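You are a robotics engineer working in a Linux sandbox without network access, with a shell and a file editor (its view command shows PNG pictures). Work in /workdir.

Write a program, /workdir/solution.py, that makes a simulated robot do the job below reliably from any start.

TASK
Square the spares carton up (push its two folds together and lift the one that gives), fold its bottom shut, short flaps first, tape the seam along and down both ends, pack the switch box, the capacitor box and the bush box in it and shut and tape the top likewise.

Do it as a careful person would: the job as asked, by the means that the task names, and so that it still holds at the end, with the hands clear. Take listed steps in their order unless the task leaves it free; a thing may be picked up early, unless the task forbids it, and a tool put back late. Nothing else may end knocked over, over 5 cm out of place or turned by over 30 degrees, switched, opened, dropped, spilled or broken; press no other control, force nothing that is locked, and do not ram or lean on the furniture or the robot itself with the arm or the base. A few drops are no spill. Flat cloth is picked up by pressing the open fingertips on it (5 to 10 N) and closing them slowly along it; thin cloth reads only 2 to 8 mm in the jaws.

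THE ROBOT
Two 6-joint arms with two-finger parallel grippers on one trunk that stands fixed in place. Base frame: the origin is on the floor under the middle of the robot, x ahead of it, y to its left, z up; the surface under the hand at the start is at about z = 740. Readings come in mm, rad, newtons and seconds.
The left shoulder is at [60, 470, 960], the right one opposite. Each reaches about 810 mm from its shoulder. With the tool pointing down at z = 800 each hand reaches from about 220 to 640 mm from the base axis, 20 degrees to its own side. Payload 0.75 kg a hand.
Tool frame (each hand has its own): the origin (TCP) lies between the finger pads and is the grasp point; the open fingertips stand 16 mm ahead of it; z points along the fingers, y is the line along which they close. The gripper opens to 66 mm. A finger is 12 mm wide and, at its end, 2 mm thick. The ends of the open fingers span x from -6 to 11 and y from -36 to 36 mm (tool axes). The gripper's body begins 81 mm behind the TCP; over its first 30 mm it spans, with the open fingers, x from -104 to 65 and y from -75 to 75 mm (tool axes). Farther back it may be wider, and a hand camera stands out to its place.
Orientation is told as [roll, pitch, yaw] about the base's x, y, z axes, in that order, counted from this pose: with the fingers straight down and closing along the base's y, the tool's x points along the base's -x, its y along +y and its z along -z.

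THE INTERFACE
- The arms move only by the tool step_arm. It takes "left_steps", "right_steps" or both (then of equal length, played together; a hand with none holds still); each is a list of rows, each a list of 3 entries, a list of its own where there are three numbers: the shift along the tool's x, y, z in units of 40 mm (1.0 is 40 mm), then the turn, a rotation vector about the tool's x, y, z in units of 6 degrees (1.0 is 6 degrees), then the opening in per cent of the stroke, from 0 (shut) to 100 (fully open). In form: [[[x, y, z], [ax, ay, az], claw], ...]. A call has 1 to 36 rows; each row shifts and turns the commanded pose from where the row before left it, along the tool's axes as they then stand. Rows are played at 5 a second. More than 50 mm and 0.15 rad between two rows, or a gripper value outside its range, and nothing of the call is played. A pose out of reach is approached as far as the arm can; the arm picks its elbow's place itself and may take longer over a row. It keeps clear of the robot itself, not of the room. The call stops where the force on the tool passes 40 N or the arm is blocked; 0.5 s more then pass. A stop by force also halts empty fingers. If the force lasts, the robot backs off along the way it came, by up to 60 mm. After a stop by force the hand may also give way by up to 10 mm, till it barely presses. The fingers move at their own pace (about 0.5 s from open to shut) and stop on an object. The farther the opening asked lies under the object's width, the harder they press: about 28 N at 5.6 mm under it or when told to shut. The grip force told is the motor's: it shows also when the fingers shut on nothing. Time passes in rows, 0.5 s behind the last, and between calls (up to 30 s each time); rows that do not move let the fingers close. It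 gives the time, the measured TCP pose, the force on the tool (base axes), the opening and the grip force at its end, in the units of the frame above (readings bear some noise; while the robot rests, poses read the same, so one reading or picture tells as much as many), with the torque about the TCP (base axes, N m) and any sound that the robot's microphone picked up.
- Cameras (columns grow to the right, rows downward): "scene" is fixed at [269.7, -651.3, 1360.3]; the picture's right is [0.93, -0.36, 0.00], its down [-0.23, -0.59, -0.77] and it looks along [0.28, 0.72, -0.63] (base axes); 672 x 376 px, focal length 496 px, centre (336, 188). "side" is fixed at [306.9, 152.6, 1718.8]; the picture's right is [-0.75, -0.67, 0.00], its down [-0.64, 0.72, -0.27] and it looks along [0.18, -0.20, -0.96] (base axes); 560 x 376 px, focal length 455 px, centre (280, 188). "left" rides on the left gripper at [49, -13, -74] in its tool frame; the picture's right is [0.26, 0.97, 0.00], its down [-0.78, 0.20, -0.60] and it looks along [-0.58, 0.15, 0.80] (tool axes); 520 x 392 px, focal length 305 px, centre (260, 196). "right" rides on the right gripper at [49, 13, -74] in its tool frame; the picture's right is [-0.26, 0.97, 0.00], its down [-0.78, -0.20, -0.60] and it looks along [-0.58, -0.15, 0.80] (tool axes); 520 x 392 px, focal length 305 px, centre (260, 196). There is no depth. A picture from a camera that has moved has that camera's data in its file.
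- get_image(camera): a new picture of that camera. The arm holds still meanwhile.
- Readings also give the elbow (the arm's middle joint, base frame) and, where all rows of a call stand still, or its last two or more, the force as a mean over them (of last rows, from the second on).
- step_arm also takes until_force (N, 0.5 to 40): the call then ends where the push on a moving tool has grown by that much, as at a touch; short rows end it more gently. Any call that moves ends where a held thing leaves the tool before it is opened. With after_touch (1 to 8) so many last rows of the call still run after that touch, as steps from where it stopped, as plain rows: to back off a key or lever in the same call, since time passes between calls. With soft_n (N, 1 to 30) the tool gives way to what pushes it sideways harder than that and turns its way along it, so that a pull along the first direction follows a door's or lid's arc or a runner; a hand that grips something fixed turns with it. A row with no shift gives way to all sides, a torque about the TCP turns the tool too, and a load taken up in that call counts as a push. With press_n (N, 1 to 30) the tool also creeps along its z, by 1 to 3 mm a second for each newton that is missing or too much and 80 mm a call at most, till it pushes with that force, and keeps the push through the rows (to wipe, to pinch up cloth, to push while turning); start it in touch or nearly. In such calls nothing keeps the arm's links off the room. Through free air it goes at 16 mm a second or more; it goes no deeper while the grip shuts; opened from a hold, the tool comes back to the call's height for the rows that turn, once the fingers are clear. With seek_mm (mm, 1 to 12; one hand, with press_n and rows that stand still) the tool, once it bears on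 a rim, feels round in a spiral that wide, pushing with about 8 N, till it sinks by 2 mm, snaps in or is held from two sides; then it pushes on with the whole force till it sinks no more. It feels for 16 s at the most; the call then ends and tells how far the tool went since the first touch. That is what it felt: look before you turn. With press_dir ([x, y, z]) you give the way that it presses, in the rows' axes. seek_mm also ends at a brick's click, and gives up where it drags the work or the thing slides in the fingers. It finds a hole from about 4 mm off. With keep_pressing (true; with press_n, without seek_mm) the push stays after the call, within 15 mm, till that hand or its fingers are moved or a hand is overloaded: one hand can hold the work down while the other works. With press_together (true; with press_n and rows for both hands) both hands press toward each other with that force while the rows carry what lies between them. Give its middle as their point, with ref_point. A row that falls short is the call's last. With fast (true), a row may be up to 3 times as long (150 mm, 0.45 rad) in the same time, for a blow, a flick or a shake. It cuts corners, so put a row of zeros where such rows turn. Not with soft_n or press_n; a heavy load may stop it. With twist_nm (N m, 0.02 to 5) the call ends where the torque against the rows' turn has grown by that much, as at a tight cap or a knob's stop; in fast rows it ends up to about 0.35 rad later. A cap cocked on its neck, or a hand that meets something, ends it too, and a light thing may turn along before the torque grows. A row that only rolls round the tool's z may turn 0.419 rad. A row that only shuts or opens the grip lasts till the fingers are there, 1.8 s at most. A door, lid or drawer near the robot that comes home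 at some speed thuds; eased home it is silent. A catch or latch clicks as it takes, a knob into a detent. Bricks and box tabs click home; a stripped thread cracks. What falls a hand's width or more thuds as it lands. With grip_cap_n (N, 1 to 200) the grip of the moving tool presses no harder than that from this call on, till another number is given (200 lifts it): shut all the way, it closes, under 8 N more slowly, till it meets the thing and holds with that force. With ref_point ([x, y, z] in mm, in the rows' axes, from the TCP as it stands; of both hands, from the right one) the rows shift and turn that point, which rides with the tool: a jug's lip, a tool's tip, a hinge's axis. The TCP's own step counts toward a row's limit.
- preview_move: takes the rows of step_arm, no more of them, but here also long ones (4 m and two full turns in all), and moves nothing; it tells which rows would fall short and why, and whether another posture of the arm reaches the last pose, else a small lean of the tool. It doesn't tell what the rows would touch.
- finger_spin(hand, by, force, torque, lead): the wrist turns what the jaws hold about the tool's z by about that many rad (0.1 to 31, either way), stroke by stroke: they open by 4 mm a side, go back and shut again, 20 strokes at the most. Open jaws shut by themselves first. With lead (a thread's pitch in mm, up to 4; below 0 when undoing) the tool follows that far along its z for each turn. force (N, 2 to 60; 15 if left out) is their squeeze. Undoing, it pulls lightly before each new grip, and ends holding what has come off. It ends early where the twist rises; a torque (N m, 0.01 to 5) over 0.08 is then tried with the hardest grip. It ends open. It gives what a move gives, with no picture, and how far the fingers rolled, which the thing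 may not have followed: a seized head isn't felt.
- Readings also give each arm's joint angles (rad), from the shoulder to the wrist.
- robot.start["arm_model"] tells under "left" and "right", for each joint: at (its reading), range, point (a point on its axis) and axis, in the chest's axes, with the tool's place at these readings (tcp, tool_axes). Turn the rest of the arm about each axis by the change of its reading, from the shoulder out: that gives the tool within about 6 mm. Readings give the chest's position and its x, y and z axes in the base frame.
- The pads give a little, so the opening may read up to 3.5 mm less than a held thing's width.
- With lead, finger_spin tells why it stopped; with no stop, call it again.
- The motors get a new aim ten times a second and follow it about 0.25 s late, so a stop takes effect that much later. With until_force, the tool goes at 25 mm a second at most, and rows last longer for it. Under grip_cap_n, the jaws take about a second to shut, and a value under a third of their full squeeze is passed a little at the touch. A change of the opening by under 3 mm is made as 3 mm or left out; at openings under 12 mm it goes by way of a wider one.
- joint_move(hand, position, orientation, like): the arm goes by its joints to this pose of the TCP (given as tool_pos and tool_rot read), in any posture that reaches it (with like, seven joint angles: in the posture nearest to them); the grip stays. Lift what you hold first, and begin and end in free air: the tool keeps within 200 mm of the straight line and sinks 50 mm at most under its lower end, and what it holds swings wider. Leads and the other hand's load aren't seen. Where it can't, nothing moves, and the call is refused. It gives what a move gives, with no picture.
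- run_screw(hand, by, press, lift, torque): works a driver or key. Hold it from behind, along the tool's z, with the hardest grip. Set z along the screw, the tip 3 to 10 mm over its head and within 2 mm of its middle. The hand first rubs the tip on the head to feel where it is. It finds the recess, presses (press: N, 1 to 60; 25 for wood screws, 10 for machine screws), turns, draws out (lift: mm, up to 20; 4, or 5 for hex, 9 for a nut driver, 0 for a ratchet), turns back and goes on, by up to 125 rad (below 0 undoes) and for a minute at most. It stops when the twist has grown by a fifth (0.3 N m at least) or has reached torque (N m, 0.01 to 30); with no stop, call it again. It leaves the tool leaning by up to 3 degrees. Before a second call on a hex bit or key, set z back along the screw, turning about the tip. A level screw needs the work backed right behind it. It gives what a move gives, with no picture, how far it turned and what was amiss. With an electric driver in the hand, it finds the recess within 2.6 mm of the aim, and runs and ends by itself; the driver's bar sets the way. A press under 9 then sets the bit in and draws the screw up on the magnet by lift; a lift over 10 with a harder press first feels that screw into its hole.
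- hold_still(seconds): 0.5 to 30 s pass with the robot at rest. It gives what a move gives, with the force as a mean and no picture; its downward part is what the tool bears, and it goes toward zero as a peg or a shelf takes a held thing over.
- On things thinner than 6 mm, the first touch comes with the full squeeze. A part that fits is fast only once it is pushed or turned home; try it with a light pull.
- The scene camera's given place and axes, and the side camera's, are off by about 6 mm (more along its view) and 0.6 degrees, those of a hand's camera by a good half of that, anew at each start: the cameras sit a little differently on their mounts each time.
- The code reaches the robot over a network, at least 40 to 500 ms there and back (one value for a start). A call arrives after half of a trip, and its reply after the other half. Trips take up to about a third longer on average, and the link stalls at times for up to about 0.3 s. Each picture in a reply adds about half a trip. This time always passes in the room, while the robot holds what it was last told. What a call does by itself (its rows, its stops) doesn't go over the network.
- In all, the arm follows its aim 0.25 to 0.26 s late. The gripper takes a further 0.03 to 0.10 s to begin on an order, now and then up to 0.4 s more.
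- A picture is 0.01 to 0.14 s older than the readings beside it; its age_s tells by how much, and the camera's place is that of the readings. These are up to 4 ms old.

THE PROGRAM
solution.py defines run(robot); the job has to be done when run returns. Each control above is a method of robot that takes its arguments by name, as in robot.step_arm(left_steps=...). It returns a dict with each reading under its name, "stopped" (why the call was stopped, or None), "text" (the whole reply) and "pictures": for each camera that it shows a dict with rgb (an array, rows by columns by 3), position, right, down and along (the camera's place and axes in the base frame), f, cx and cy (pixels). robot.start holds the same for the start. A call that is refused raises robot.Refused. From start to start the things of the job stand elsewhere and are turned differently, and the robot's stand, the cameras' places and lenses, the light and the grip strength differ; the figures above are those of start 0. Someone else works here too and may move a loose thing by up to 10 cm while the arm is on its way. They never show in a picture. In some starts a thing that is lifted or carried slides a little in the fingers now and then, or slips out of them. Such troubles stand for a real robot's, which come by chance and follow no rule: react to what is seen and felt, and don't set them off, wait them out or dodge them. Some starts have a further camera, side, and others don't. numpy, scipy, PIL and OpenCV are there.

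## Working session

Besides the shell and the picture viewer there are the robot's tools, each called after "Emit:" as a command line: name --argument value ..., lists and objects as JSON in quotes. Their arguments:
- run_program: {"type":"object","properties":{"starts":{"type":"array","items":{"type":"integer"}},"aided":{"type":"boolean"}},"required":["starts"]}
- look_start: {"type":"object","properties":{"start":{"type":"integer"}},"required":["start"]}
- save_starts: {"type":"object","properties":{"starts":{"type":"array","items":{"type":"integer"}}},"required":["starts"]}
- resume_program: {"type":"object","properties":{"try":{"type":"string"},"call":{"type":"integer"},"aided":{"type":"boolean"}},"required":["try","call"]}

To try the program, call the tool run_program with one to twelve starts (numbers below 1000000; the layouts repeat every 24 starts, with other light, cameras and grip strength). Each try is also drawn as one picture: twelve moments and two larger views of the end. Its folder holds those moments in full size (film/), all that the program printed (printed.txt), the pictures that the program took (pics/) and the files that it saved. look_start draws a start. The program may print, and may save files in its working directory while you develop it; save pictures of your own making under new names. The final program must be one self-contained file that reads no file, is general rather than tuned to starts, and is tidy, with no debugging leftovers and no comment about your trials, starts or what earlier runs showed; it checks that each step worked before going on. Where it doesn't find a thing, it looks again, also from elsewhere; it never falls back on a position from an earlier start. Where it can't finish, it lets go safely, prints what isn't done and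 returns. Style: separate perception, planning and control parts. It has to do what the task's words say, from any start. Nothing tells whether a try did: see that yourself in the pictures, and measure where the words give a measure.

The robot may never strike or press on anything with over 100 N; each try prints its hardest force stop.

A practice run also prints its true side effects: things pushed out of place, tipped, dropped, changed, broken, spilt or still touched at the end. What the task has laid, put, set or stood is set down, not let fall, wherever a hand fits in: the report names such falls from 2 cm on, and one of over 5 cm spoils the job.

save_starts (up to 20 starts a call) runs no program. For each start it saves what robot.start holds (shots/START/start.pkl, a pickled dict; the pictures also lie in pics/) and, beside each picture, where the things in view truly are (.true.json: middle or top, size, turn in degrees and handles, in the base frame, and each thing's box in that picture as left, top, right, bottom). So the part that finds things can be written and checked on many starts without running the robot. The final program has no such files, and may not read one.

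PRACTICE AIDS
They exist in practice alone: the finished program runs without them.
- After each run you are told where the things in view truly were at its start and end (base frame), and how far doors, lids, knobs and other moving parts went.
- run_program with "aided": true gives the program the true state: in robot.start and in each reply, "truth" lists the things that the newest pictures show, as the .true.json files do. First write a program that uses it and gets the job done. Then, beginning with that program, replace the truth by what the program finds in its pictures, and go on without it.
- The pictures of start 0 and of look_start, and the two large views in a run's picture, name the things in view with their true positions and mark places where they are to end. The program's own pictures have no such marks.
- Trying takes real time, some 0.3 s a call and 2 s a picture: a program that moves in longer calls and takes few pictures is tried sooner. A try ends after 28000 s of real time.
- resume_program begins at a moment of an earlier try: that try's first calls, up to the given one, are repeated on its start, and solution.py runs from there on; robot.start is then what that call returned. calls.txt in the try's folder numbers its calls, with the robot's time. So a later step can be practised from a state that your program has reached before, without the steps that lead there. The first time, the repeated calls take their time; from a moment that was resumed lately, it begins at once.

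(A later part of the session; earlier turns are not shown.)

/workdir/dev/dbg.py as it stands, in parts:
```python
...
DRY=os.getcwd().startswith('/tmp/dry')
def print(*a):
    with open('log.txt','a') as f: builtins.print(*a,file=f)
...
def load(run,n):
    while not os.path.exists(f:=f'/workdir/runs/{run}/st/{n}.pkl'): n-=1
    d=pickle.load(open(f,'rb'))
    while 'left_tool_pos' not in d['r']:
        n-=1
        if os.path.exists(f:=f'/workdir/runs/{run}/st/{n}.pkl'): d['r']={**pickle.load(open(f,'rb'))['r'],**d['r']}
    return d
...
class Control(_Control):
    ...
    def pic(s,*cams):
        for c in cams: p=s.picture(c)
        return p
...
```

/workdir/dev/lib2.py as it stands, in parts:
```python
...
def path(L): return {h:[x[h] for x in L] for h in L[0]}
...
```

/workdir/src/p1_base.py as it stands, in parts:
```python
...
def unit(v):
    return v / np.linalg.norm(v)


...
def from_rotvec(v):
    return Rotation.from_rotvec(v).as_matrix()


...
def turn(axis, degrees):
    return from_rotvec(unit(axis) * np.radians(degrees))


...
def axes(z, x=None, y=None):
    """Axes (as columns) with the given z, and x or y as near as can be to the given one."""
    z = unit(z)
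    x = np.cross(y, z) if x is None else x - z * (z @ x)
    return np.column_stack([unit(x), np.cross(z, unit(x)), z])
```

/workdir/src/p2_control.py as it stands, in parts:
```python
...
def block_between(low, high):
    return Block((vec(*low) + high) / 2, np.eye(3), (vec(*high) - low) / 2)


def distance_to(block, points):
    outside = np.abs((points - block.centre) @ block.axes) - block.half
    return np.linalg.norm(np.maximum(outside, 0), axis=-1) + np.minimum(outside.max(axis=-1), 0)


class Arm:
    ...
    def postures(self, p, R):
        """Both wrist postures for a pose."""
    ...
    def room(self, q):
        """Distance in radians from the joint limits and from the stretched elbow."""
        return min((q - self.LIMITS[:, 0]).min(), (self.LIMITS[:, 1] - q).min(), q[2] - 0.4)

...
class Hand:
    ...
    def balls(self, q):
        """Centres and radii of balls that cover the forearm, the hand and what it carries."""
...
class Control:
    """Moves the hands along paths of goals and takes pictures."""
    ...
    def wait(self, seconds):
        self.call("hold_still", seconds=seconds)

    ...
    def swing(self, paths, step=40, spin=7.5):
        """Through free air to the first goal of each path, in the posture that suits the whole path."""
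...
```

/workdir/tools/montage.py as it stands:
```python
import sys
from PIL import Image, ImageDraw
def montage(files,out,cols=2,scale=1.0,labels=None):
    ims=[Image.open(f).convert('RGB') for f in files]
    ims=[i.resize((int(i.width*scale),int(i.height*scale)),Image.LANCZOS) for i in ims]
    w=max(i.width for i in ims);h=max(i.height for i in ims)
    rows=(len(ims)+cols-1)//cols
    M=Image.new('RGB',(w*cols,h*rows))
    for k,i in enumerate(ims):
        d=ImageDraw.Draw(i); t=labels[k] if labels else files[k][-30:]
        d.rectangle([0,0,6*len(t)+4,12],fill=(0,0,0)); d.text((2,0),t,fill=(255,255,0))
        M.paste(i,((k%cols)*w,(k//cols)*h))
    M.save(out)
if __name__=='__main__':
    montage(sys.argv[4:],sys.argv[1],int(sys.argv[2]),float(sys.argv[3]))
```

View /workdir/view/a.png

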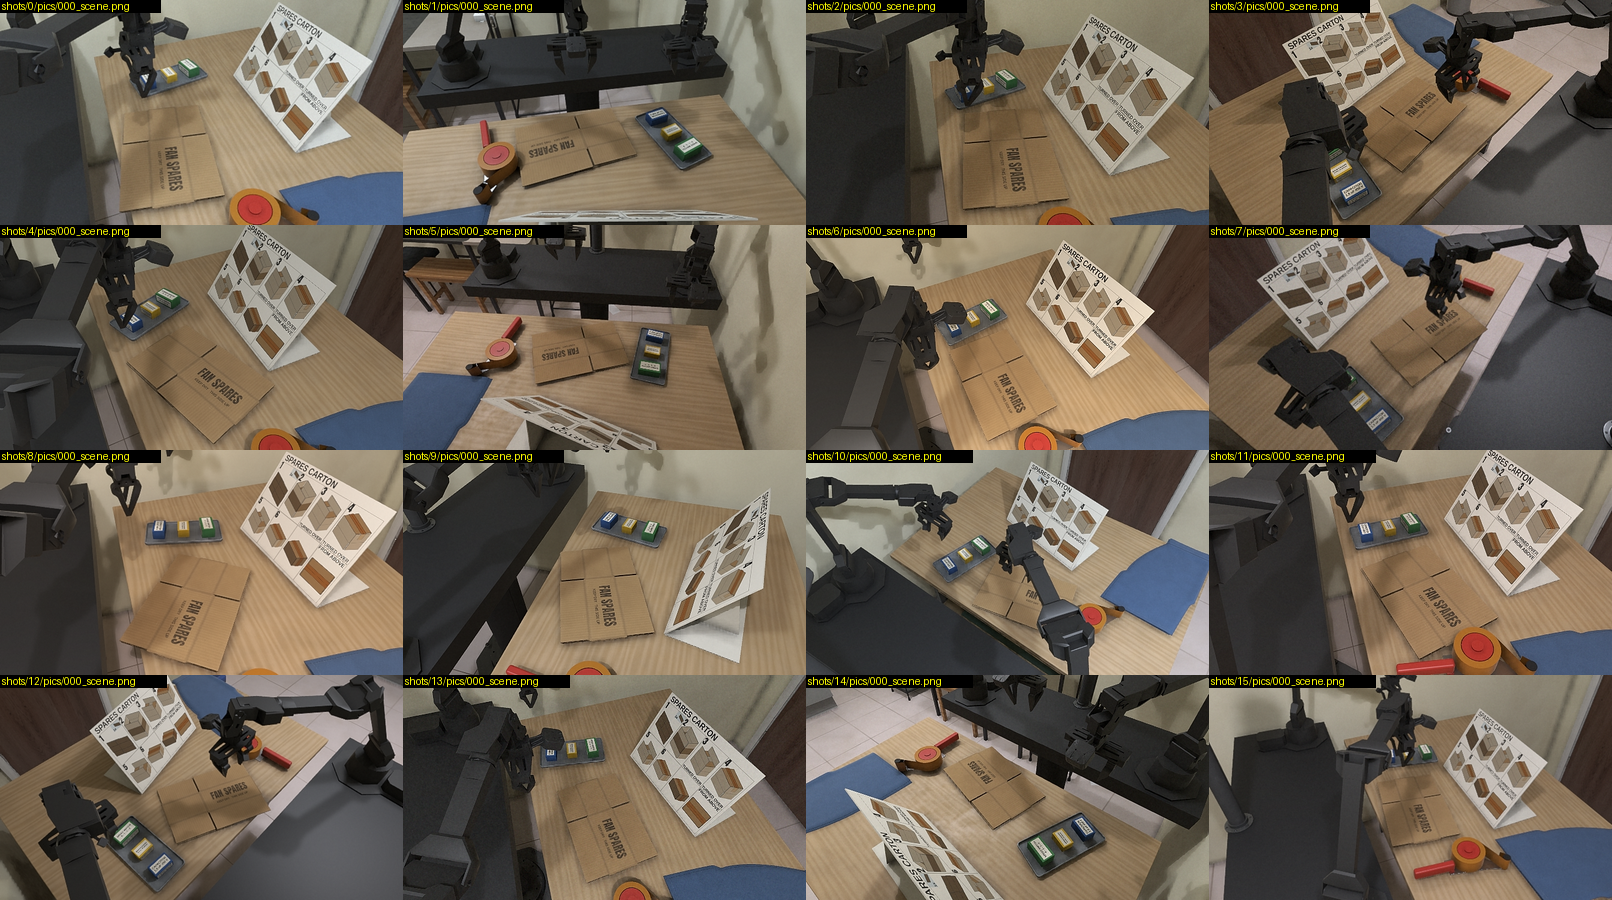

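```bash
cd /workdir; cat > solution.py <<'E'
import sys; sys.path.insert(0,'/workdir/dev')
from exp import *
def run(robot):
    b=Control(robot); rng=np.random.default_rng(1); out=[]
    t=b.truth['spares carton']; C=vec(t['centre'][0],t['centre'][1]-60,745)
    blocks=[block_between((245,-900,700),(1000,900,800)),block_between((-400,-900,700),(160,900,835)),block_between((590,-300,700),(900,220,1005))]
    b.obstacles=lambda:blocks
    park={n:Goal(vec(330,s*400,1000),np.diag([-1.,1,-1])) for n,s in SIDES}
    b.swing(park); out.append(('scene',None,b.pic('scene'),None)); out.append(('side',None,b.pic('side'),None))
    for n,s in SIDES:
        h=b.hands[n]; along=unit(vec(-0.58,0.15*s,0.80)); cam=vec(49,-13*s,-74); k=0; Q=[]
        while len(Q)<26:
            z=unit(vec(rng.normal()*0.5,rng.normal()*0.5-0.35*s,-1)); R=axes(z,x=turn(Z,rng.uniform(0,360))@X)
            d=R@along
            if d[2]>-0.55: continue
            p=C+vec(*rng.normal(size=2)*45,0)-d*rng.uniform(230,380)-R@cam
            if np.linalg.norm(p-199.7*R[:,2]-h.arm.shoulder)>585: continue
            q=max(h.arm.postures(p,R),key=h.arm.room)
            if h.arm.room(q)<0.15 or abs(q[4])<0.25: continue
            c,r=h.balls(q)
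            if min((distance_to(B,c)-r).min() for B in blocks)<15 or (c[:,1]*s).min()<-220: continue
            Q.append((q,p,R))
        last=h.q
        while Q:
            i=int(np.argmin([np.abs(x[0]-last).max() for x in Q])); last,p,R=Q.pop(i)
            b.swing({n:Goal(p,R,66)}); b.wait(0.5); pic=b.pic(n); out.append((n,h.joints,pic,(h.p,h.R,h.drag,h.force)))
        b.swing({n:park[n]})
    if not DRY: pickle.dump((out,b.truth,robot.start['arm_model']),open('cal.pkl','wb'))
E
python3 tools/dry.py 0 0; python3 tools/dry.py 1 0;  python3 tools/dry.py 3 0
```

```text
#1 #4 #7 #10 #13 #16 #19 #22 #25 #28 #31 #34 #37 #40 #43 #46 #49 #52 #55 #58 #61 #64 #67 #70 #73 #76 #79 #82 #83 #86 #89 #92 #95 #98 #101 #104 #107 #110 #113 #116 #119 #122 #125 #128 #131 #134 #137 #140 #143 #146 #149 #152 #155 #158 #161 took 162
#1 #4 #7 #10 #13 #16 #19 #22 #25 #28 #31 #34 #37 #40 #43 #46 #49 #52 #55 #58 #61 #64 #67 #70 #73 #76 #79 #82 #83 #86 #89 #92 #95 #98 #101 #104 #107 #110 #113 #116 #119 #122 #125 #128 #131 #134 #137 #140 #143 #146 #149 
Q 152 r.cam|back bottom flap:-0 r.cam|back wall:2 r.cam|left bottom flap:6 r.cam|left wall:7
#153 #156 #159 #162 took 172
#1 #4 #7 #10 #13 #16 #19 #22 #25 #28 #31 #34 #37 #40 #43 #46 #49 #52 #55 #58 #61 #64 #67 #70 #73 #76 #79 #82 #83 #86 #89 #92 #95 #98 #101 #104 #107 #110 #113 #116 #119 #122 #125 #128 #131 #134 #137 #140 #143 #146 #149 #152 #156 #159 #162 took 174
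```

```bash
cd /workdir; for s in 14 5; do python3 tools/dry.py $s 0 | grep -E '^Q|UNREACH|JUMP|took' | cut -c1-150 | sed 's/#[0-9]* //g'; done
```

```text
#1
#1
```

Emit:
run_program --starts '[0,3,14,5]' --aided true

```text
start 0: the program ran to its end; ended at 191 s after 161 calls; force stops 0; side effects: none; picture: runs/060_start0/film.png
truly, at the start (base frame, mm): spares carton middle [401.0, -5.0, 742.0], turned -101.0 degrees; switch box middle [582.0, 282.0, 762.0], turned -78.0 degrees; spares carton inside top [359.0, 3.0, 818.0], turned -101.0 degrees; capacitor box middle [415.0, 256.0, 761.0], turned -85.0 degrees; bush box middle [498.0, 269.0, 759.0], turned -81.0 degrees; spares carton back wall middle [371.0, -152.0, 751.0], turned to 178.0 degrees (shut 90.0, open 0.0); spares carton back bottom flap middle [286.0, -135.0, 751.0], turned to 0.0 degrees (shut 90.0, open 0.0); spares carton right wall middle [364.0, -187.0, 744.0], turned to 2.0 degrees (shut 90.0, open 0.0); spares carton right bottom flap middle [283.0, -170.0, 744.0], turned to -0.0 degrees (shut 90.0, open 0.0); spares carton front bottom flap middle [316.0, 12.0, 742.0], turned to 0.0 degrees (shut 90.0, open 0.0); spares carton left wall middle [408.0, 29.0, 748.0], turned to 2.0 degrees (shut 90.0, open 0.0); spares carton left bottom flap middle [327.0, 46.0, 748.0], turned to 0.0 degrees (shut 90.0, open 0.0); spares carton back top flap middle [456.0, -169.0, 751.0], turned to 0.0 degrees (shut 90.0, open 0.0); spares carton right top flap middle [445.0, -203.0, 744.0], turned to -0.0 degrees (shut 90.0, open 0.0); spares tray middle [498.0, 269.0, 746.0], turned -81.0 degrees; spares carton front top flap middle [485.0, -22.0, 742.0], turned to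 0.0 degrees (shut 90.0, open 0.0)
truly, at the end (base frame, mm): spares carton middle [401.0, -5.0, 742.0], turned -101.0 degrees; switch box middle [582.0, 282.0, 762.0], turned -78.0 degrees; spares carton inside top [359.0, 3.0, 818.0], turned -101.0 degrees; capacitor box middle [415.0, 256.0, 761.0], turned -85.0 degrees; bush box middle [498.0, 269.0, 759.0], turned -81.0 degrees; red tape gun middle [466.0, -373.0, 769.0], turned 0.0 degrees; spares carton right wall middle [364.0, -187.0, 744.0], turned to 2.0 degrees (shut 90.0, open 0.0); spares tray middle [498.0, 269.0, 746.0], turned -81.0 degrees; spares carton right top flap middle [445.0, -203.0, 744.0], turned to -0.0 degrees (shut 90.0, open 0.0); spares carton right bottom flap middle [283.0, -170.0, 744.0], turned to -0.0 degrees (shut 90.0, open 0.0); spares carton back wall middle [371.0, -152.0, 751.0], turned to 178.0 degrees (shut 90.0, open 0.0); spares carton back top flap middle [456.0, -169.0, 751.0], turned to 0.0 degrees (shut 90.0, open 0.0); spares carton back bottom flap middle [286.0, -135.0, 751.0], turned to 0.0 degrees (shut 90.0, open 0.0); spares carton left bottom flap middle [327.0, 46.0, 748.0], turned to 0.0 degrees (shut 90.0, open 0.0)
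truly, parts that move: spares carton back wall turns from 90 (shut) to 0 (open) degrees: 178 at the start, 178 to 178 on the way, 178 at the end; spares carton back bottom flap turns from 90 (shut) to 0 (open) degrees: 0 at the start, 0 to 0 on the way, 0 at the end; spares carton right wall turns from 90 (shut) to 0 (open) degrees: 2 at the start, 2 to 2 on the way, 2 at the end; spares carton right bottom flap turns from 90 (shut) to 0 (open) degrees: -0 at the start, -0 to -0 on the way, -0 at the end; spares carton front bottom flap turns from 90 (shut) to 0 (open) degrees: 0 at the start, 0 to 0 on the way, 0 at the end; spares carton left wall turns from 90 (shut) to 0 (open) degrees: 2 at the start, 2 to 2 on the way, 2 at the end; spares carton left bottom flap turns from 90 (shut) to 0 (open) degrees: 0 at the start, 0 to 0 on the way, 0 at the end; spares carton back top flap turns from 90 (shut) to 0 (open) degrees: 0 at the start, 0 to 0 on the way, 0 at the end

start 3: the program ran to its end; ended at 235 s after 162 calls; force stops 0; side effects: none; picture: runs/060_start3/film.png
truly, at the start (base frame, mm): spares carton middle [493.0, 34.0, 742.0], turned -85.0 degrees; switch box middle [574.0, 256.0, 762.0], turned -94.0 degrees; spares carton inside top [451.0, 30.0, 818.0], turned -85.0 degrees; capacitor box middle [405.0, 278.0, 761.0], turned -101.0 degrees; bush box middle [490.0, 267.0, 759.0], turned -98.0 degrees; spares carton back bottom flap middle [421.0, -123.0, 751.0], turned to 0.0 degrees (shut 90.0, open 0.0); spares carton front bottom flap middle [407.0, 26.0, 742.0], turned to 0.0 degrees (shut 90.0, open 0.0); spares carton left bottom flap middle [408.0, 62.0, 748.0], turned to 0.0 degrees (shut 90.0, open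 0.0); spares carton back wall middle [507.0, -115.0, 751.0], turned to 178.0 degrees (shut 90.0, open 0.0); spares carton left wall middle [490.0, 69.0, 748.0], turned to 2.0 degrees (shut 90.0, open 0.0); spares carton back top flap middle [593.0, -108.0, 751.0], turned to 0.0 degrees (shut 90.0, open 0.0); spares tray middle [490.0, 267.0, 746.0], turned -98.0 degrees; spares carton front top flap middle [579.0, 42.0, 742.0], turned to 0.0 degrees (shut 90.0, open 0.0); spares carton left top flap middle [572.0, 76.0, 748.0], turned to 0.0 degrees (shut 90.0, open 0.0); red tape gun middle [452.0, -335.0, 769.0], turned 6.0 degrees
truly, at the end (base frame, mm): spares carton middle [493.0, 34.0, 742.0], turned -85.0 degrees; switch box middle [574.0, 256.0, 762.0], turned -94.0 degrees; spares carton inside top [451.0, 30.0, 818.0], turned -85.0 degrees; capacitor box middle [405.0, 278.0, 761.0], turned -101.0 degrees; bush box middle [490.0, 267.0, 759.0], turned -98.0 degrees; red tape gun middle [452.0, -335.0, 769.0], turned 6.0 degrees; spares tray middle [490.0, 267.0, 746.0], turned -98.0 degrees; spares carton right bottom flap middle [428.0, -158.0, 744.0], turned to -0.0 degrees (shut 90.0, open 0.0); spares carton back bottom flap middle [421.0, -123.0, 751.0], turned to 0.0 degrees (shut 90.0, open 0.0); spares carton back wall middle [507.0, -115.0, 751.0], turned to 178.0 degrees (shut 90.0, open 0.0); spares carton left bottom flap middle [408.0, 62.0, 748.0], turned to 0.0 degrees (shut 90.0, open 0.0); spares carton left wall middle [490.0, 69.0, 748.0], turned to 2.0 degrees (shut 90.0, open 0.0)
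truly, parts that move: spares carton back bottom flap turns from 90 (shut) to 0 (open) degrees: 0 at the start, 0 to 0 on the way, 0 at the end; spares carton front bottom flap turns from 90 (shut) to 0 (open) degrees: 0 at the start, 0 to 0 on the way, 0 at the end; spares carton left bottom flap turns from 90 (shut) to 0 (open) degrees: 0 at the start, 0 to 0 on the way, 0 at the end; spares carton back wall turns from 90 (shut) to 0 (open) degrees: 178 at the start, 178 to 178 on the way, 178 at the end; spares carton left wall turns from 90 (shut) to 0 (open) degrees: 2 at the start, 2 to 2 on the way, 2 at the end; spares carton back top flap turns from 90 (shut) to 0 (open) degrees: 0 at the start, 0 to 0 on the way, 0 at the end; spares carton front top flap turns from 90 (shut) to 0 (open) degrees: 0 at the start, 0 to 0 on the way, 0 at the end; spares carton left top flap turns from 90 (shut) to 0 (open) degrees: 0 at the start, 0 to 0 on the way, 0 at the end

start 14: the program ran to its end; ended at 200 s after 162 calls; force stops 0; side effects: none; picture: runs/060_start14/film.png
truly, at the start (base frame, mm): spares carton middle [423.0, 14.0, 742.0], turned -104.0 degrees; switch box middle [542.0, 263.0, 762.0], turned -109.0 degrees; spares carton inside top [382.0, 24.0, 818.0], turned -104.0 degrees; capacitor box middle [385.0, 328.0, 761.0], turned -116.0 degrees; bush box middle [463.0, 295.0, 759.0], turned -113.0 degrees; spares tray middle [463.0, 295.0, 746.0], turned -113.0 degrees; spares carton back bottom flap middle [303.0, -111.0, 751.0], turned to 0.0 degrees (shut 90.0, open 0.0); spares carton front bottom flap middle [339.0, 35.0, 742.0], turned to 0.0 degrees (shut 90.0, open 0.0); spares carton left bottom flap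 middle [352.0, 68.0, 748.0], turned to 0.0 degrees (shut 90.0, open 0.0); spares carton back wall middle [387.0, -132.0, 751.0], turned to 178.0 degrees (shut 90.0, open 0.0); spares carton left wall middle [432.0, 48.0, 748.0], turned to 2.0 degrees (shut 90.0, open 0.0); spares carton back top flap middle [470.0, -153.0, 751.0], turned to 0.0 degrees (shut 90.0, open 0.0); spares carton left top flap middle [512.0, 28.0, 748.0], turned to 0.0 degrees (shut 90.0, open 0.0); spares carton front top flap middle [507.0, -7.0, 742.0], turned to 0.0 degrees (shut 90.0, open 0.0)
truly, at the end (base frame, mm): spares carton middle [423.0, 14.0, 742.0], turned -104.0 degrees; switch box middle [542.0, 263.0, 762.0], turned -109.0 degrees; spares carton inside top [382.0, 24.0, 818.0], turned -104.0 degrees; capacitor box middle [385.0, 328.0, 761.0], turned -116.0 degrees; bush box middle [463.0, 295.0, 759.0], turned -113.0 degrees; red tape gun middle [448.0, -356.0, 769.0], turned -1.0 degrees; spares tray middle [463.0, 295.0, 746.0], turned -113.0 degrees; spares carton right wall middle [378.0, -166.0, 744.0], turned to 2.0 degrees (shut 90.0, open 0.0); spares carton right top flap middle [458.0, -186.0, 744.0], turned to -0.0 degrees (shut 90.0, open 0.0); spares carton back wall middle [387.0, -132.0, 751.0], turned to 178.0 degrees (shut 90.0, open 0.0); spares carton back top flap middle [470.0, -153.0, 751.0], turned to 0.0 degrees (shut 90.0, open 0.0); spares carton back bottom flap middle [303.0, -111.0, 751.0], turned to 0.0 degrees (shut 90.0, open 0.0); spares carton left bottom flap middle [352.0, 68.0, 748.0], turned to 0.0 degrees (shut 90.0, open 0.0); spares carton left wall middle [432.0, 48.0, 748.0], turned to 2.0 degrees (shut 90.0, open 0.0);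 spares carton front bottom flap middle [339.0, 35.0, 742.0], turned to 0.0 degrees (shut 90.0, open 0.0)
truly, parts that move: spares carton back bottom flap turns from 90 (shut) to 0 (open) degrees: 0 at the start, 0 to 0 on the way, 0 at the end; spares carton front bottom flap turns from 90 (shut) to 0 (open) degrees: 0 at the start, 0 to 0 on the way, 0 at the end; spares carton left bottom flap turns from 90 (shut) to 0 (open) degrees: 0 at the start, 0 to 0 on the way, 0 at the end; spares carton back wall turns from 90 (shut) to 0 (open) degrees: 178 at the start, 178 to 178 on the way, 178 at the end; spares carton left wall turns from 90 (shut) to 0 (open) degrees: 2 at the start, 2 to 2 on the way, 2 at the end; spares carton back top flap turns from 90 (shut) to 0 (open) degrees: 0 at the start, 0 to 0 on the way, 0 at the end; spares carton left top flap turns from 90 (shut) to 0 (open) degrees: 0 at the start, 0 to 0 on the way, 0 at the end; spares carton front top flap turns from 90 (shut) to 0 (open) degrees: 0 at the start, 0 to 0 on the way, 0 at the end

start 5: the program ran to its end; ended at 205 s after 161 calls; force stops 0; side effects: none; picture: runs/060_start5/film.png
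truly, at the start (base frame, mm): spares carton middle [414.0, 57.0, 742.0], turned -71.0 degrees; switch box middle [523.0, 272.0, 762.0], turned -97.0 degrees; spares carton inside top [374.0, 43.0, 818.0], turned -71.0 degrees; capacitor box middle [356.0, 304.0, 761.0], turned -104.0 degrees; bush box middle [439.0, 288.0, 759.0], turned -101.0 degrees; spares tray middle [439.0, 288.0, 746.0], turned -101.0 degrees; spares carton back bottom flap middle [382.0, -113.0, 751.0], turned to 0.0 degrees (shut 90.0, open 0.0); spares carton front bottom flap middle [333.0, 28.0, 742.0], turned to 0.0 degrees (shut 90.0, open 0.0); spares carton left bottom flap middle [325.0, 63.0, 748.0], turned to 0.0 degrees (shut 90.0, open 0.0); spares carton left top flap middle [480.0, 117.0, 748.0], turned to 0.0 degrees (shut 90.0, open 0.0); spares carton left wall middle [403.0, 90.0, 748.0], turned to 2.0 degrees (shut 90.0, open 0.0); spares carton back wall middle [464.0, -85.0, 751.0], turned to 178.0 degrees (shut 90.0, open 0.0); spares carton front top flap middle [496.0, 85.0, 742.0], turned to 0.0 degrees (shut 90.0, open 0.0); spares carton back top flap middle [545.0, -56.0, 751.0], turned to 0.0 degrees (shut 90.0, open 0.0); red tape gun middle [462.0, -311.0, 769.0], turned -11.0 degrees
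truly, at the end (base frame, mm): spares carton middle [414.0, 57.0, 742.0], turned -71.0 degrees; switch box middle [523.0, 272.0, 762.0], turned -97.0 degrees; spares carton inside top [374.0, 43.0, 818.0], turned -71.0 degrees; capacitor box middle [356.0, 304.0, 761.0], turned -104.0 degrees; bush box middle [439.0, 288.0, 759.0], turned -101.0 degrees; red tape gun middle [462.0, -311.0, 769.0], turned -11.0 degrees; spares tray middle [439.0, 288.0, 746.0], turned -101.0 degrees; spares carton right bottom flap middle [398.0, -145.0, 744.0], turned to -0.0 degrees (shut 90.0, open 0.0); spares carton back bottom flap middle [382.0, -113.0, 751.0], turned to 0.0 degrees (shut 90.0, open 0.0); spares carton left wall middle [403.0, 90.0, 748.0], turned to 2.0 degrees (shut 90.0, open 0.0); spares carton left top flap middle [480.0, 117.0, 748.0], turned to 0.0 degrees (shut 90.0, open 0.0); spares carton back wall middle [464.0, -85.0, 751.0], turned to 178.0 degrees (shut 90.0, open 0.0); spares carton left bottom flap middle [325.0, 63.0, 748.0], turned to 0.0 degrees (shut 90.0, open 0.0); spares carton front top flap middle [496.0, 85.0, 742.0], turned to 0.0 degrees (shut 90.0, open 0.0)
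truly, parts that move: spares carton back bottom flap turns from 90 (shut) to 0 (open) degrees: 0 at the start, 0 to 0 on the way, 0 at the end; spares carton front bottom flap turns from 90 (shut) to 0 (open) degrees: 0 at the start, 0 to 0 on the way, 0 at the end; spares carton left bottom flap turns from 90 (shut) to 0 (open) degrees: 0 at the start, 0 to 0 on the way, 0 at the end; spares carton left top flap turns from 90 (shut) to 0 (open) degrees: 0 at the start, 0 to 0 on the way, 0 at the end; spares carton left wall turns from 90 (shut) to 0 (open) degrees: 2 at the start, 2 to 2 on the way, 2 at the end; spares carton back wall turns from 90 (shut) to 0 (open) degrees: 178 at the start, 178 to 178 on the way, 178 at the end; spares carton front top flap turns from 90 (shut) to 0 (open) degrees: 0 at the start, 0 to 0 on the way, 0 at the end; spares carton back top flap turns from 90 (shut) to 0 (open) degrees: 0 at the start, 0 to 0 on the way, 0 at the end
```

```bash
cd /workdir; ls runs | tail -5
```

```text
059_start22
060_start0
060_start14
060_start3
060_start5
```

```bash
cd /workdir; for s in 0 3 14 5; do stat -c '%y %n' runs/060_start$s/st/1.pkl runs/060_start$s/st/80.pkl runs/060_start$s/cal.pkl runs/060_start$s/film.png; done; python3 tools/montage.py view/a.png 6 0.5 $(ls runs/060_start0/pics/*left.png | head -12) $(ls runs/060_start3/pics/*right.png | head -12)
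```

```text
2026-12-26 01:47:04.945639387 +0000 runs/060_start0/st/1.pkl
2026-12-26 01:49:23.768172551 +0000 runs/060_start0/st/80.pkl
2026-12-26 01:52:06.159545061 +0000 runs/060_start0/cal.pkl
1970-01-01 00:00:00.000000000 +0000 runs/060_start0/film.png
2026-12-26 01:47:04.520535069 +0000 runs/060_start3/st/1.pkl
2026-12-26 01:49:38.918650585 +0000 runs/060_start3/st/80.pkl
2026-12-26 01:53:11.667542119 +0000 runs/060_start3/cal.pkl
1970-01-01 00:00:00.000000000 +0000 runs/060_start3/film.png
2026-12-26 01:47:02.499168837 +0000 runs/060_start14/st/1.pkl
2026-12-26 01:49:17.868853322 +0000 runs/060_start14/st/80.pkl
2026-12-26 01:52:19.543544460 +0000 runs/060_start14/cal.pkl
1970-01-01 00:00:00.000000000 +0000 runs/060_start14/film.png
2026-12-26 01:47:03.847558637 +0000 runs/060_start5/st/1.pkl
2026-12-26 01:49:18.643552584 +0000 runs/060_start5/st/80.pkl
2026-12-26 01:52:16.791544583 +0000 runs/060_start5/cal.pkl
1970-01-01 00:00:00.000000000 +0000 runs/060_start5/film.png
```

View /workdir/view/a.png

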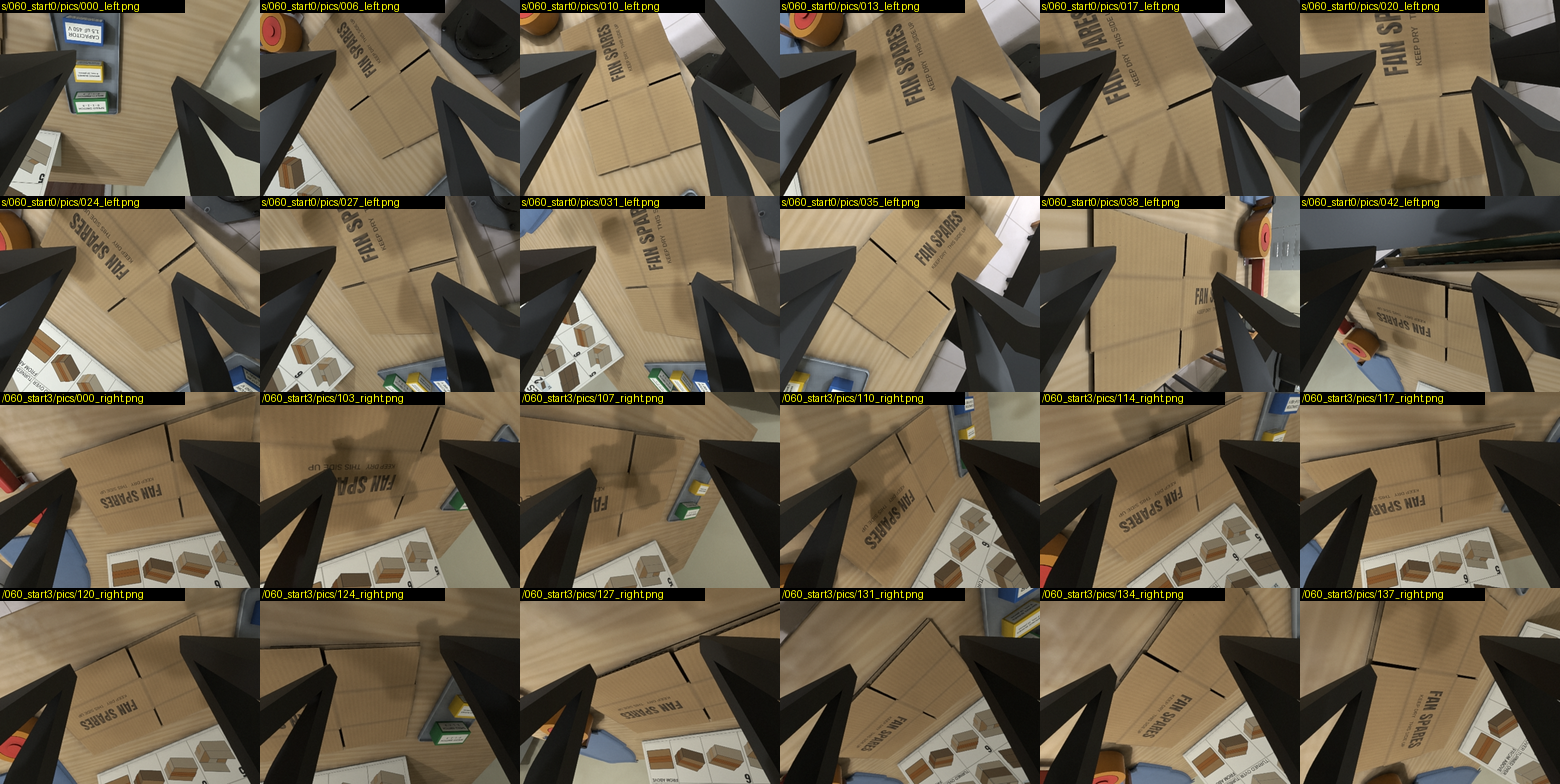

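```bash
cd /workdir; mkdir -p cal; cat > dev/ba.py <<'E'
import sys,pickle,numpy as np,cv2
from scipy.spatial.transform import Rotation as Rot
from scipy.optimize import least_squares
from scipy.sparse import lil_matrix
np.set_printoptions(precision=1,suppress=True,linewidth=200)
s=sys.argv[1]; out,truth,model=pickle.load(open(f'/workdir/runs/060_start{s}/cal.pkl','rb'))
V=[]
for n,q,p,x in out:
    R=np.array([p['right'],p['down'],p['along']],float).T; R=Rot.from_matrix(R).as_matrix()
    V.append(dict(n=n,q=q,x=x,img=np.array(p['rgb'],np.uint8),C=np.array(p['position'],float),R=R,f=p['f'],c=np.array([p['cx'],p['cy']])-0.5))
masks={n:cv2.erode((np.percentile([v['img'].max(2) for v in V if v['n']==n],70,axis=0)>85).astype(np.uint8),np.ones((9,9))) for n in ('left','right')}
sift=cv2.SIFT_create(contrastThreshold=0.008)
def H(v,z,sc=1.2):
    K=np.array([[v['f'],0,v['c'][0]],[0,v['f'],v['c'][1]],[0,0,1]]); A=np.array([[0,-1/sc,760],[-1/sc,0,450],[0,0,z]])
    return K@v['R'].T@(A-np.outer(v['C'],[0,0,1]))
for v in V:
    g=cv2.cvtColor(v['img'],cv2.COLOR_RGB2GRAY); m=masks.get(v['n'],np.ones_like(g)); h=H(v,745)
    r=cv2.warpPerspective(g,h,(1080,640),flags=cv2.INTER_CUBIC|cv2.WARP_INVERSE_MAP); mr=cv2.erode(cv2.warpPerspective(m,h,(1080,640),flags=cv2.WARP_INVERSE_MAP),np.ones((7,7)))
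    k,d=sift.detectAndCompute(r,mr); P=np.array([x.pt for x in k])-0.25; P=np.c_[P,np.ones(len(P))]@h.T; 
    keep=(P[:,2]>0); v['uv']=(P[:,:2]/P[:,2:])[keep]; v['d']=d[keep]; v['rp']=np.array([x.pt for x in k])[keep]; v['ang']=np.array([x.angle for x in k])[keep]
bf=cv2.BFMatcher(); M=[]
for i,a in enumerate(V):
    for j,b in enumerate(V[:i]):
        mm=[m for m,n in bf.knnMatch(a['d'],b['d'],k=2) if m.distance<0.75*n.distance]
        I=np.array([[m.queryIdx,m.trainIdx] for m in mm]).reshape(-1,2)
        ok=(np.linalg.norm(a['rp'][I[:,0]]-b['rp'][I[:,1]],axis=1)<130)&(np.abs((a['ang'][I[:,0]]-b['ang'][I[:,1]]+180)%360-180)<25); I=I[ok]
        if len(I)<12: continue
        Hh,inl=cv2.findHomography(a['rp'][I[:,0]],b['rp'][I[:,1]],cv2.RANSAC,5.0)
        if inl is None or inl.sum()<10: continue
        M+=[(i,x,j,y) for x,y in I[inl[:,0]>0]]
M=np.array(M); print(len(M),'matches; per view',np.bincount(np.r_[M[:,0],M[:,2]],minlength=len(V)))
ua=np.array([np.r_[(V[i]['uv'][x]-V[i]['c'])/V[i]['f'],1] for i,x,j,y in M]); ub=np.array([np.r_[(V[j]['uv'][y]-V[j]['c'])/V[j]['f'],1] for i,x,j,y in M])
pickle.dump((V,M,ua,ub,truth),open(f'/workdir/cal/m{s}.pkl','wb'))
E
time (python3 dev/ba.py 0 & python3 dev/ba.py 3; wait; python3 dev/ba.py 5 & python3 dev/ba.py 14; wait)
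```

```text
103525 matches; per view [2094 1867 5597 5151 4718 4687 4134 5049 4474 4805 3844 5506 2415 5472 3136 4718 4624 5206 3181 4810 5078 1584 4403 5251 4117 5218 2686 5227 1988 1094 3581 4066 3659 4712  414 3267 3306 4665 5087
 5328  409 3748 3268 4915 2900 3227 2819 4163 3644  890 2494 5501 4430 4423]
95621 matches; per view [ 268 2430 5256 5619 4993 3645 3166 5767 4152 4524 5760 2670 3691 3355 2692 3648 5158 3180 3277 4308 1346 4355 4561 4283 4653 5132 5121 2720 4231 1523 3726 3152 2521 2721 2000 3892 2700 3179 3001
 3567 2779 4059 2299 3011 3879 2627 1141 3690 4225 3994 3725 3678 3834 2358]
81069 matches; per view [1825 2630 3576 3594 3999 3196 3088 4025 3523 4130 3729 1982 2606 2995 3731 3330 2975 3721 2939 3992 2579 2543 2919 1573 3587 2945 4148 1479 3646 1528 3935 2688 3303 2648 2764 1779 2779 2190 3109
 2099 2613 1714 2852 4535 2533 2122 1262 3661 3218 3473 2388 3839 3790 4311]
79188 matches; per view [2129 2934 4320 3442 3870 1284 4234 4331 1736 3345 4476 3361 4314 3554 4403 4238 4277 1082 4246  773 2274 3657 3189 4265 3869 1575 4069 3498 1967 1602 3602 3162 2193 1558 2139 2141 2803 2694 2444
 2096 1626 2692 2308 2271 3173 2270 2950 3528 3577 3067 2850 2880 1762 2276]
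real	4m49.260s
user	9m18.228s
sys	0m5.661s
```

```bash
cd /workdir; cat > dev/ba2.py <<'E'
import sys,pickle,numpy as np,cv2
from scipy.spatial.transform import Rotation as Rot
import scipy.sparse as sp, scipy.sparse.csgraph as cg
np.set_printoptions(precision=1,suppress=True,linewidth=200)
s=sys.argv[1]; V,M,ua,ub,truth=pickle.load(open(f'/workdir/cal/m{s}.pkl','rb'))
off=np.r_[0,np.cumsum([len(v['uv']) for v in V])]; N=off[-1]
n,lab=cg.connected_components(sp.coo_matrix((np.ones(len(M)),(off[M[:,0]]+M[:,1],off[M[:,2]]+M[:,3])),(N,N)),directed=False)
view=np.repeat(np.arange(len(V)),np.diff(off)); uv=np.vstack([(v['uv']-v['c'])/v['f'] for v in V]); F=np.array([v['f'] for v in V])
cnt=np.bincount(lab); ok=cnt[lab]>=4; view,uv,lab=view[ok],uv[ok],np.unique(lab[ok],return_inverse=True)[1]
C0=np.array([v['C'] for v in V]); R0=np.array([v['R'] for v in V]); C,R=C0.copy(),R0.copy(); nv=len(V); T=lab.max()+1
d=np.einsum('nij,nj->ni',R[view],np.c_[uv,np.ones(len(uv))]); P=C[view]+d*((745-C[view,2])/d[:,2])[:,None]
Xp=np.array([np.bincount(lab,P[:,k])/np.bincount(lab) for k in range(3)]).T
def skew(v): z=np.zeros(len(v)); return np.array([[z,-v[:,2],v[:,1]],[v[:,2],z,-v[:,0]],[-v[:,1],v[:,0],z]]).transpose(2,0,1)
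for it,sc in enumerate([30,15,8,4,2,1.5,1,1,.7,.7,.7,.7,.7,.7]):
    w=Xp[lab]-C[view]; c=np.einsum('nji,nj->ni',R[view],w); c[:,2]=np.maximum(c[:,2],30); f=F[view]
    r=(c[:,:2]/c[:,2:]-uv)*f[:,None]; e=np.linalg.norm(r,axis=1); W=1/(1+(e/sc)**2)/0.4**2
    D=np.zeros((len(r),2,3)); D[:,0,0]=D[:,1,1]=f/c[:,2]; D[:,:,2]=-c[:,:2]/c[:,2:]**2*f[:,None]
    Jx=D@R[view].transpose(0,2,1); Jc=np.concatenate([-Jx,Jx@skew(w)],2)
    A=np.zeros((nv,6,6)); np.add.at(A,view,W[:,None,None]*Jc.transpose(0,2,1)@Jc); ga=np.zeros((nv,6)); np.add.at(ga,view,W[:,None]*np.einsum('nij,ni->nj',Jc,r))
    B=np.zeros((T,3,3)); np.add.at(B,lab,W[:,None,None]*Jx.transpose(0,2,1)@Jx); gb=np.zeros((T,3)); np.add.at(gb,lab,W[:,None]*np.einsum('nij,ni->nj',Jx,r))
    pz=1/3**2 if it<3 else 1/200**2; B[:,2,2]+=pz; gb[:,2]+=pz*(Xp[:,2]-745); B+=1e-6*np.eye(3)
    pr=np.r_[[1/10**2]*3,[1/0.06**2]*3]; A+=np.diag(pr); ga+=pr*np.c_[C-C0,Rot.from_matrix(R@R0.transpose(0,2,1)).as_rotvec()]
    E=np.zeros((nv,T,6,3)); np.add.at(E,(view,lab),W[:,None,None]*Jc.transpose(0,2,1)@Jx); Bi=np.linalg.inv(B)
    EB=(E@Bi).transpose(0,2,1,3).reshape(nv*6,T*3); E=E.transpose(0,2,1,3).reshape(nv*6,T*3)
    S=sp.block_diag(A).toarray()-EB@E.T; dc=-np.linalg.solve(S,ga.ravel()-EB@gb.ravel()); dx=-np.einsum('nij,nj->ni',Bi,gb+(E.T@dc).reshape(T,3))
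    dc=dc.reshape(nv,6); C+=dc[:,:3]; R=Rot.from_rotvec(dc[:,3:]).as_matrix()@R; Xp+=np.clip(dx,-50,50)
print(s,'tracks',T,'obs',len(e),'median err',np.median(e).round(2),'inl',(e<1.5).mean().round(2))
good=np.bincount(lab,e<1.0)>=4
pickle.dump((V,C,R,Xp[good],truth),open(f'/workdir/cal/b{s}.pkl','wb'))
if len(sys.argv)>2:
  for i,v in enumerate(V): print(v['n'][0],C[i]-C0[i],np.degrees(Rot.from_matrix(R[i]@R0[i].T).as_rotvec()),v['q'])
E
time python3 dev/ba2.py 0 v; for s in 3 5 14; do python3 dev/ba2.py $s; done
```

```text
0 tracks 1306 obs 16169 median err 0.23 inl 0.93
s [ 3.9  1.9 -5.3] [-0.2  0.8  0.2] None
s [-0.2 -7.5 -1.8] [0.1 0.4 0.7] None
l [-2.4  3.6 -8.8] [ 1.8 -0.7 -2.2] [0.9 0.3 1.6 0.6 1.  1. ]
l [-4.5  1.8 -7.9] [ 1.4 -0.4 -2.5] [0.7 0.3 1.6 0.9 1.  1.1]
l [-6.4  2.1 -7.6] [ 1.3 -0.8 -2.5] [0.9 0.6 1.5 1.1 0.7 0.8]
l [-4.5  4.3 -6.5] [ 1.4 -0.5 -2.4] [0.8 0.9 1.  0.8 1.3 1.4]
l [-5.   3.9 -7.2] [ 2.1 -0.6 -2.1] [0.9 0.9 0.8 0.5 1.2 1.9]
l [ 0.6  5.3 -7.5] [ 2.4 -1.  -1.6] [1.1 0.5 1.2 0.1 1.  1.4]
l [ 0.4  5.  -6.7] [ 2.7 -1.1 -1.2] [ 1.2  0.7  1.1 -0.2  1.   2. ]
l [ 1.6  4.9 -7.3] [ 2.8 -1.3 -0.6] [ 1.3  0.7  0.9 -0.3  1.1  2.2]
l [-5.3 -2.1 -9.2] [ 2.6 -0.  -2. ] [0.8 0.5 1.1 0.4 0.9 2.6]
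l [ -5.8 -10.3  -0.5] [ 0.5 -0.3 -3.2] [0.7 0.5 1.9 1.8 0.3 2. ]
l [ 3.3  5.  -4.6] [ 1.6 -0.8 -2.4] [1.2 0.3 1.9 0.4 0.6 0.5]
l [ 2.3  5.3 -6.1] [ 2.1 -1.1 -1.9] [1.2 0.3 1.9 0.  0.5 1.1]
l [ 5.6 -2.7  3.1] [ 2.2 -1.2 -1.5] [ 1.2  0.2  2.2 -0.9  0.6  0. ]
l [ 3.6 -2.3 -0.6] [ 2.1  0.5 -1.5] [ 1.   0.5  1.4 -0.2  1.2 -1.2]
l [ 3.3 -1.9 -0.7] [ 2.5 -0.1 -1.1] [ 1.1  0.6  1.2 -0.4  1.1 -1.3]
l [ 1.  -1.8 -1.9] [ 1.6  0.8 -2.1] [ 0.8  0.6  1.3  0.2  1.2 -1.5]
l [ 0.4 -1.5 -2.3] [ 1.3  0.7 -2.4] [ 0.7  0.7  1.3  0.4  1.1 -1.6]
l [ 0.7 -1.1 -2.3] [ 1.5  0.7 -2. ] [ 0.7  0.9  0.9  0.3  1.4 -1.5]
l [-1.3 -2.4 -3. ] [ 2.2  0.8 -1.6] [ 0.9  0.9  0.8  0.1  1.3 -2.2]
l [-2.8 -5.7 -3.2] [ 2.1  0.7 -2.5] [ 0.7  0.4  1.7  0.3  0.4 -2.3]
l [ 1.2  1.6 -3.4] [ 0.9  0.4 -2.3] [ 0.6  0.7  1.3  0.5  1.3 -0.7]
l [ 1.2  1.9 -3.5] [ 0.9  0.5 -2.3] [ 0.6  0.6  1.5  0.5  1.2 -0.7]
l [-0.8  3.6 -6. ] [ 0.8 -0.3 -2.2] [ 0.6  0.8  1.   0.8  1.3 -0.3]
l [ 2.   2.8 -4.3] [ 1.   0.2 -2.1] [ 0.7  0.8  1.   0.5  1.5 -0.4]
l [-4.4  1.5 -6.2] [ 0.6 -0.7 -2.7] [0.9 0.2 2.1 1.3 0.5 0. ]
l [ 1.6 -6.1  0.3] [ 1.2 -1.9 -1.2] [ 0.5  0.5  1.6 -2.5 -0.6  0.2]
r [ 2.  -6.3  4.8] [-1.1  0.8  1.4] [ 0.8  0.   2.   0.1  1.1 -0.2]
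r [ 4.3 -3.9  7.1] [-1.2  0.2  1.1] [ 1.1  0.4  1.8 -0.4  0.8 -0.7]
r [ 3.  -0.8  7.5] [-1.2  0.1  0.6] [ 1.2  0.3  1.6 -0.7  1.3 -0.9]
r [ 5.9 -1.5  5.6] [-0.9  0.7  0.7] [ 1.   0.4  1.4 -0.5  1.3 -1.4]
r [ 3.7 -0.6  5.4] [-1.2  0.5  0.9] [ 0.9  0.7  1.  -0.3  1.5 -1.3]
r [6.  0.4 2.4] [-1.   0.9  1.2] [ 0.7  0.7  1.1  0.   1.4 -1.8]
r [5.3 1.6 3.5] [-1.1  0.7  1.2] [ 0.8  0.5  1.4 -0.   1.1 -2. ]
r [5.5 2.5 3.1] [-1.   0.9  1.2] [ 0.6  0.4  1.6 -0.1  1.  -2. ]
r [6.  3.3 1.7] [-0.8  0.8  1.5] [ 0.5  0.6  1.3  0.3  1.3 -2.4]
r [5.3 3.  3.9] [-1.   0.7  1.4] [ 0.5 -0.2  2.2  0.2  0.6 -2.6]
r [ 5.  -2.6  2.1] [-0.7  0.8  1.5] [ 0.5  0.6  1.4  0.3  1.3 -1.4]
r [ 5.9 -1.5  3.5] [-1.1  0.9  1.2] [ 0.6  0.2  1.7 -0.   1.1 -1.4]
r [ 1.6 -1.   6.4] [-1.3  0.4  1. ] [ 0.8  0.7  1.  -0.2  1.7 -0.8]
r [ 0.9 -5.9  5.9] [-1.3 -0.1  0.8] [ 1.3  0.1  2.1 -0.7  0.9  0.4]
r [-6.3 -3.   1.4] [-0.8  0.4  1.8] [0.9 0.  1.9 0.5 0.6 1.2]
r [-4.1 -0.8  4.5] [0.  0.7 1.9] [0.4 0.3 1.9 0.9 1.  0.6]
r [-3.4 -4.1  2.9] [-0.4  0.5  1.9] [ 0.7 -0.5  2.6  0.9  0.7  0.4]
r [-3.2 -5.   2.9] [0.2 0.4 1.9] [ 0.5  0.1  2.3  1.2  0.9 -0.4]
r [-4.8 -5.6  2.5] [0.2 0.3 2. ] [ 0.7  0.2  2.2  1.4  0.7 -0.4]
r [-7.4  0.5  3.4] [0.4 0.1 1.8] [ 1.5  0.3  1.8  2.3 -0.7 -0.2]
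r [-7.3  6.1  2.4] [0.1 0.1 1.9] [ 1.4  0.5  1.4  2.1 -1.   0.4]
r [-0.5  9.2  4.6] [ 0.3 -0.4  1.6] [ 1.1  0.6  1.2  2.7 -1.2  0.4]
r [-2.2  0.4  3.6] [-0.3  0.8  1.7] [0.7 0.5 1.3 0.8 1.1 1.7]
r [-3.   0.3  5.8] [-0.4  0.7  1.6] [0.7 0.8 1.1 0.6 1.5 1.5]
r [-3.9  3.5  2.5] [-0.9  0.7  1.4] [0.8 0.4 1.6 0.2 0.6 2.4]
r [-3.8  3.   4.1] [-0.8  0.5  1.3] [1.1 0.6 1.2 0.1 1.3 2.4]
3 tracks 1347 obs 17362 median err 0.23 inl 0.93
5 tracks 1307 obs 15279 median err 0.26 inl 0.92
14 tracks 1208 obs 14278 median err 0.25 inl 0.9
real	0m2.195s
user	0m3.201s
sys	0m0.269s
```

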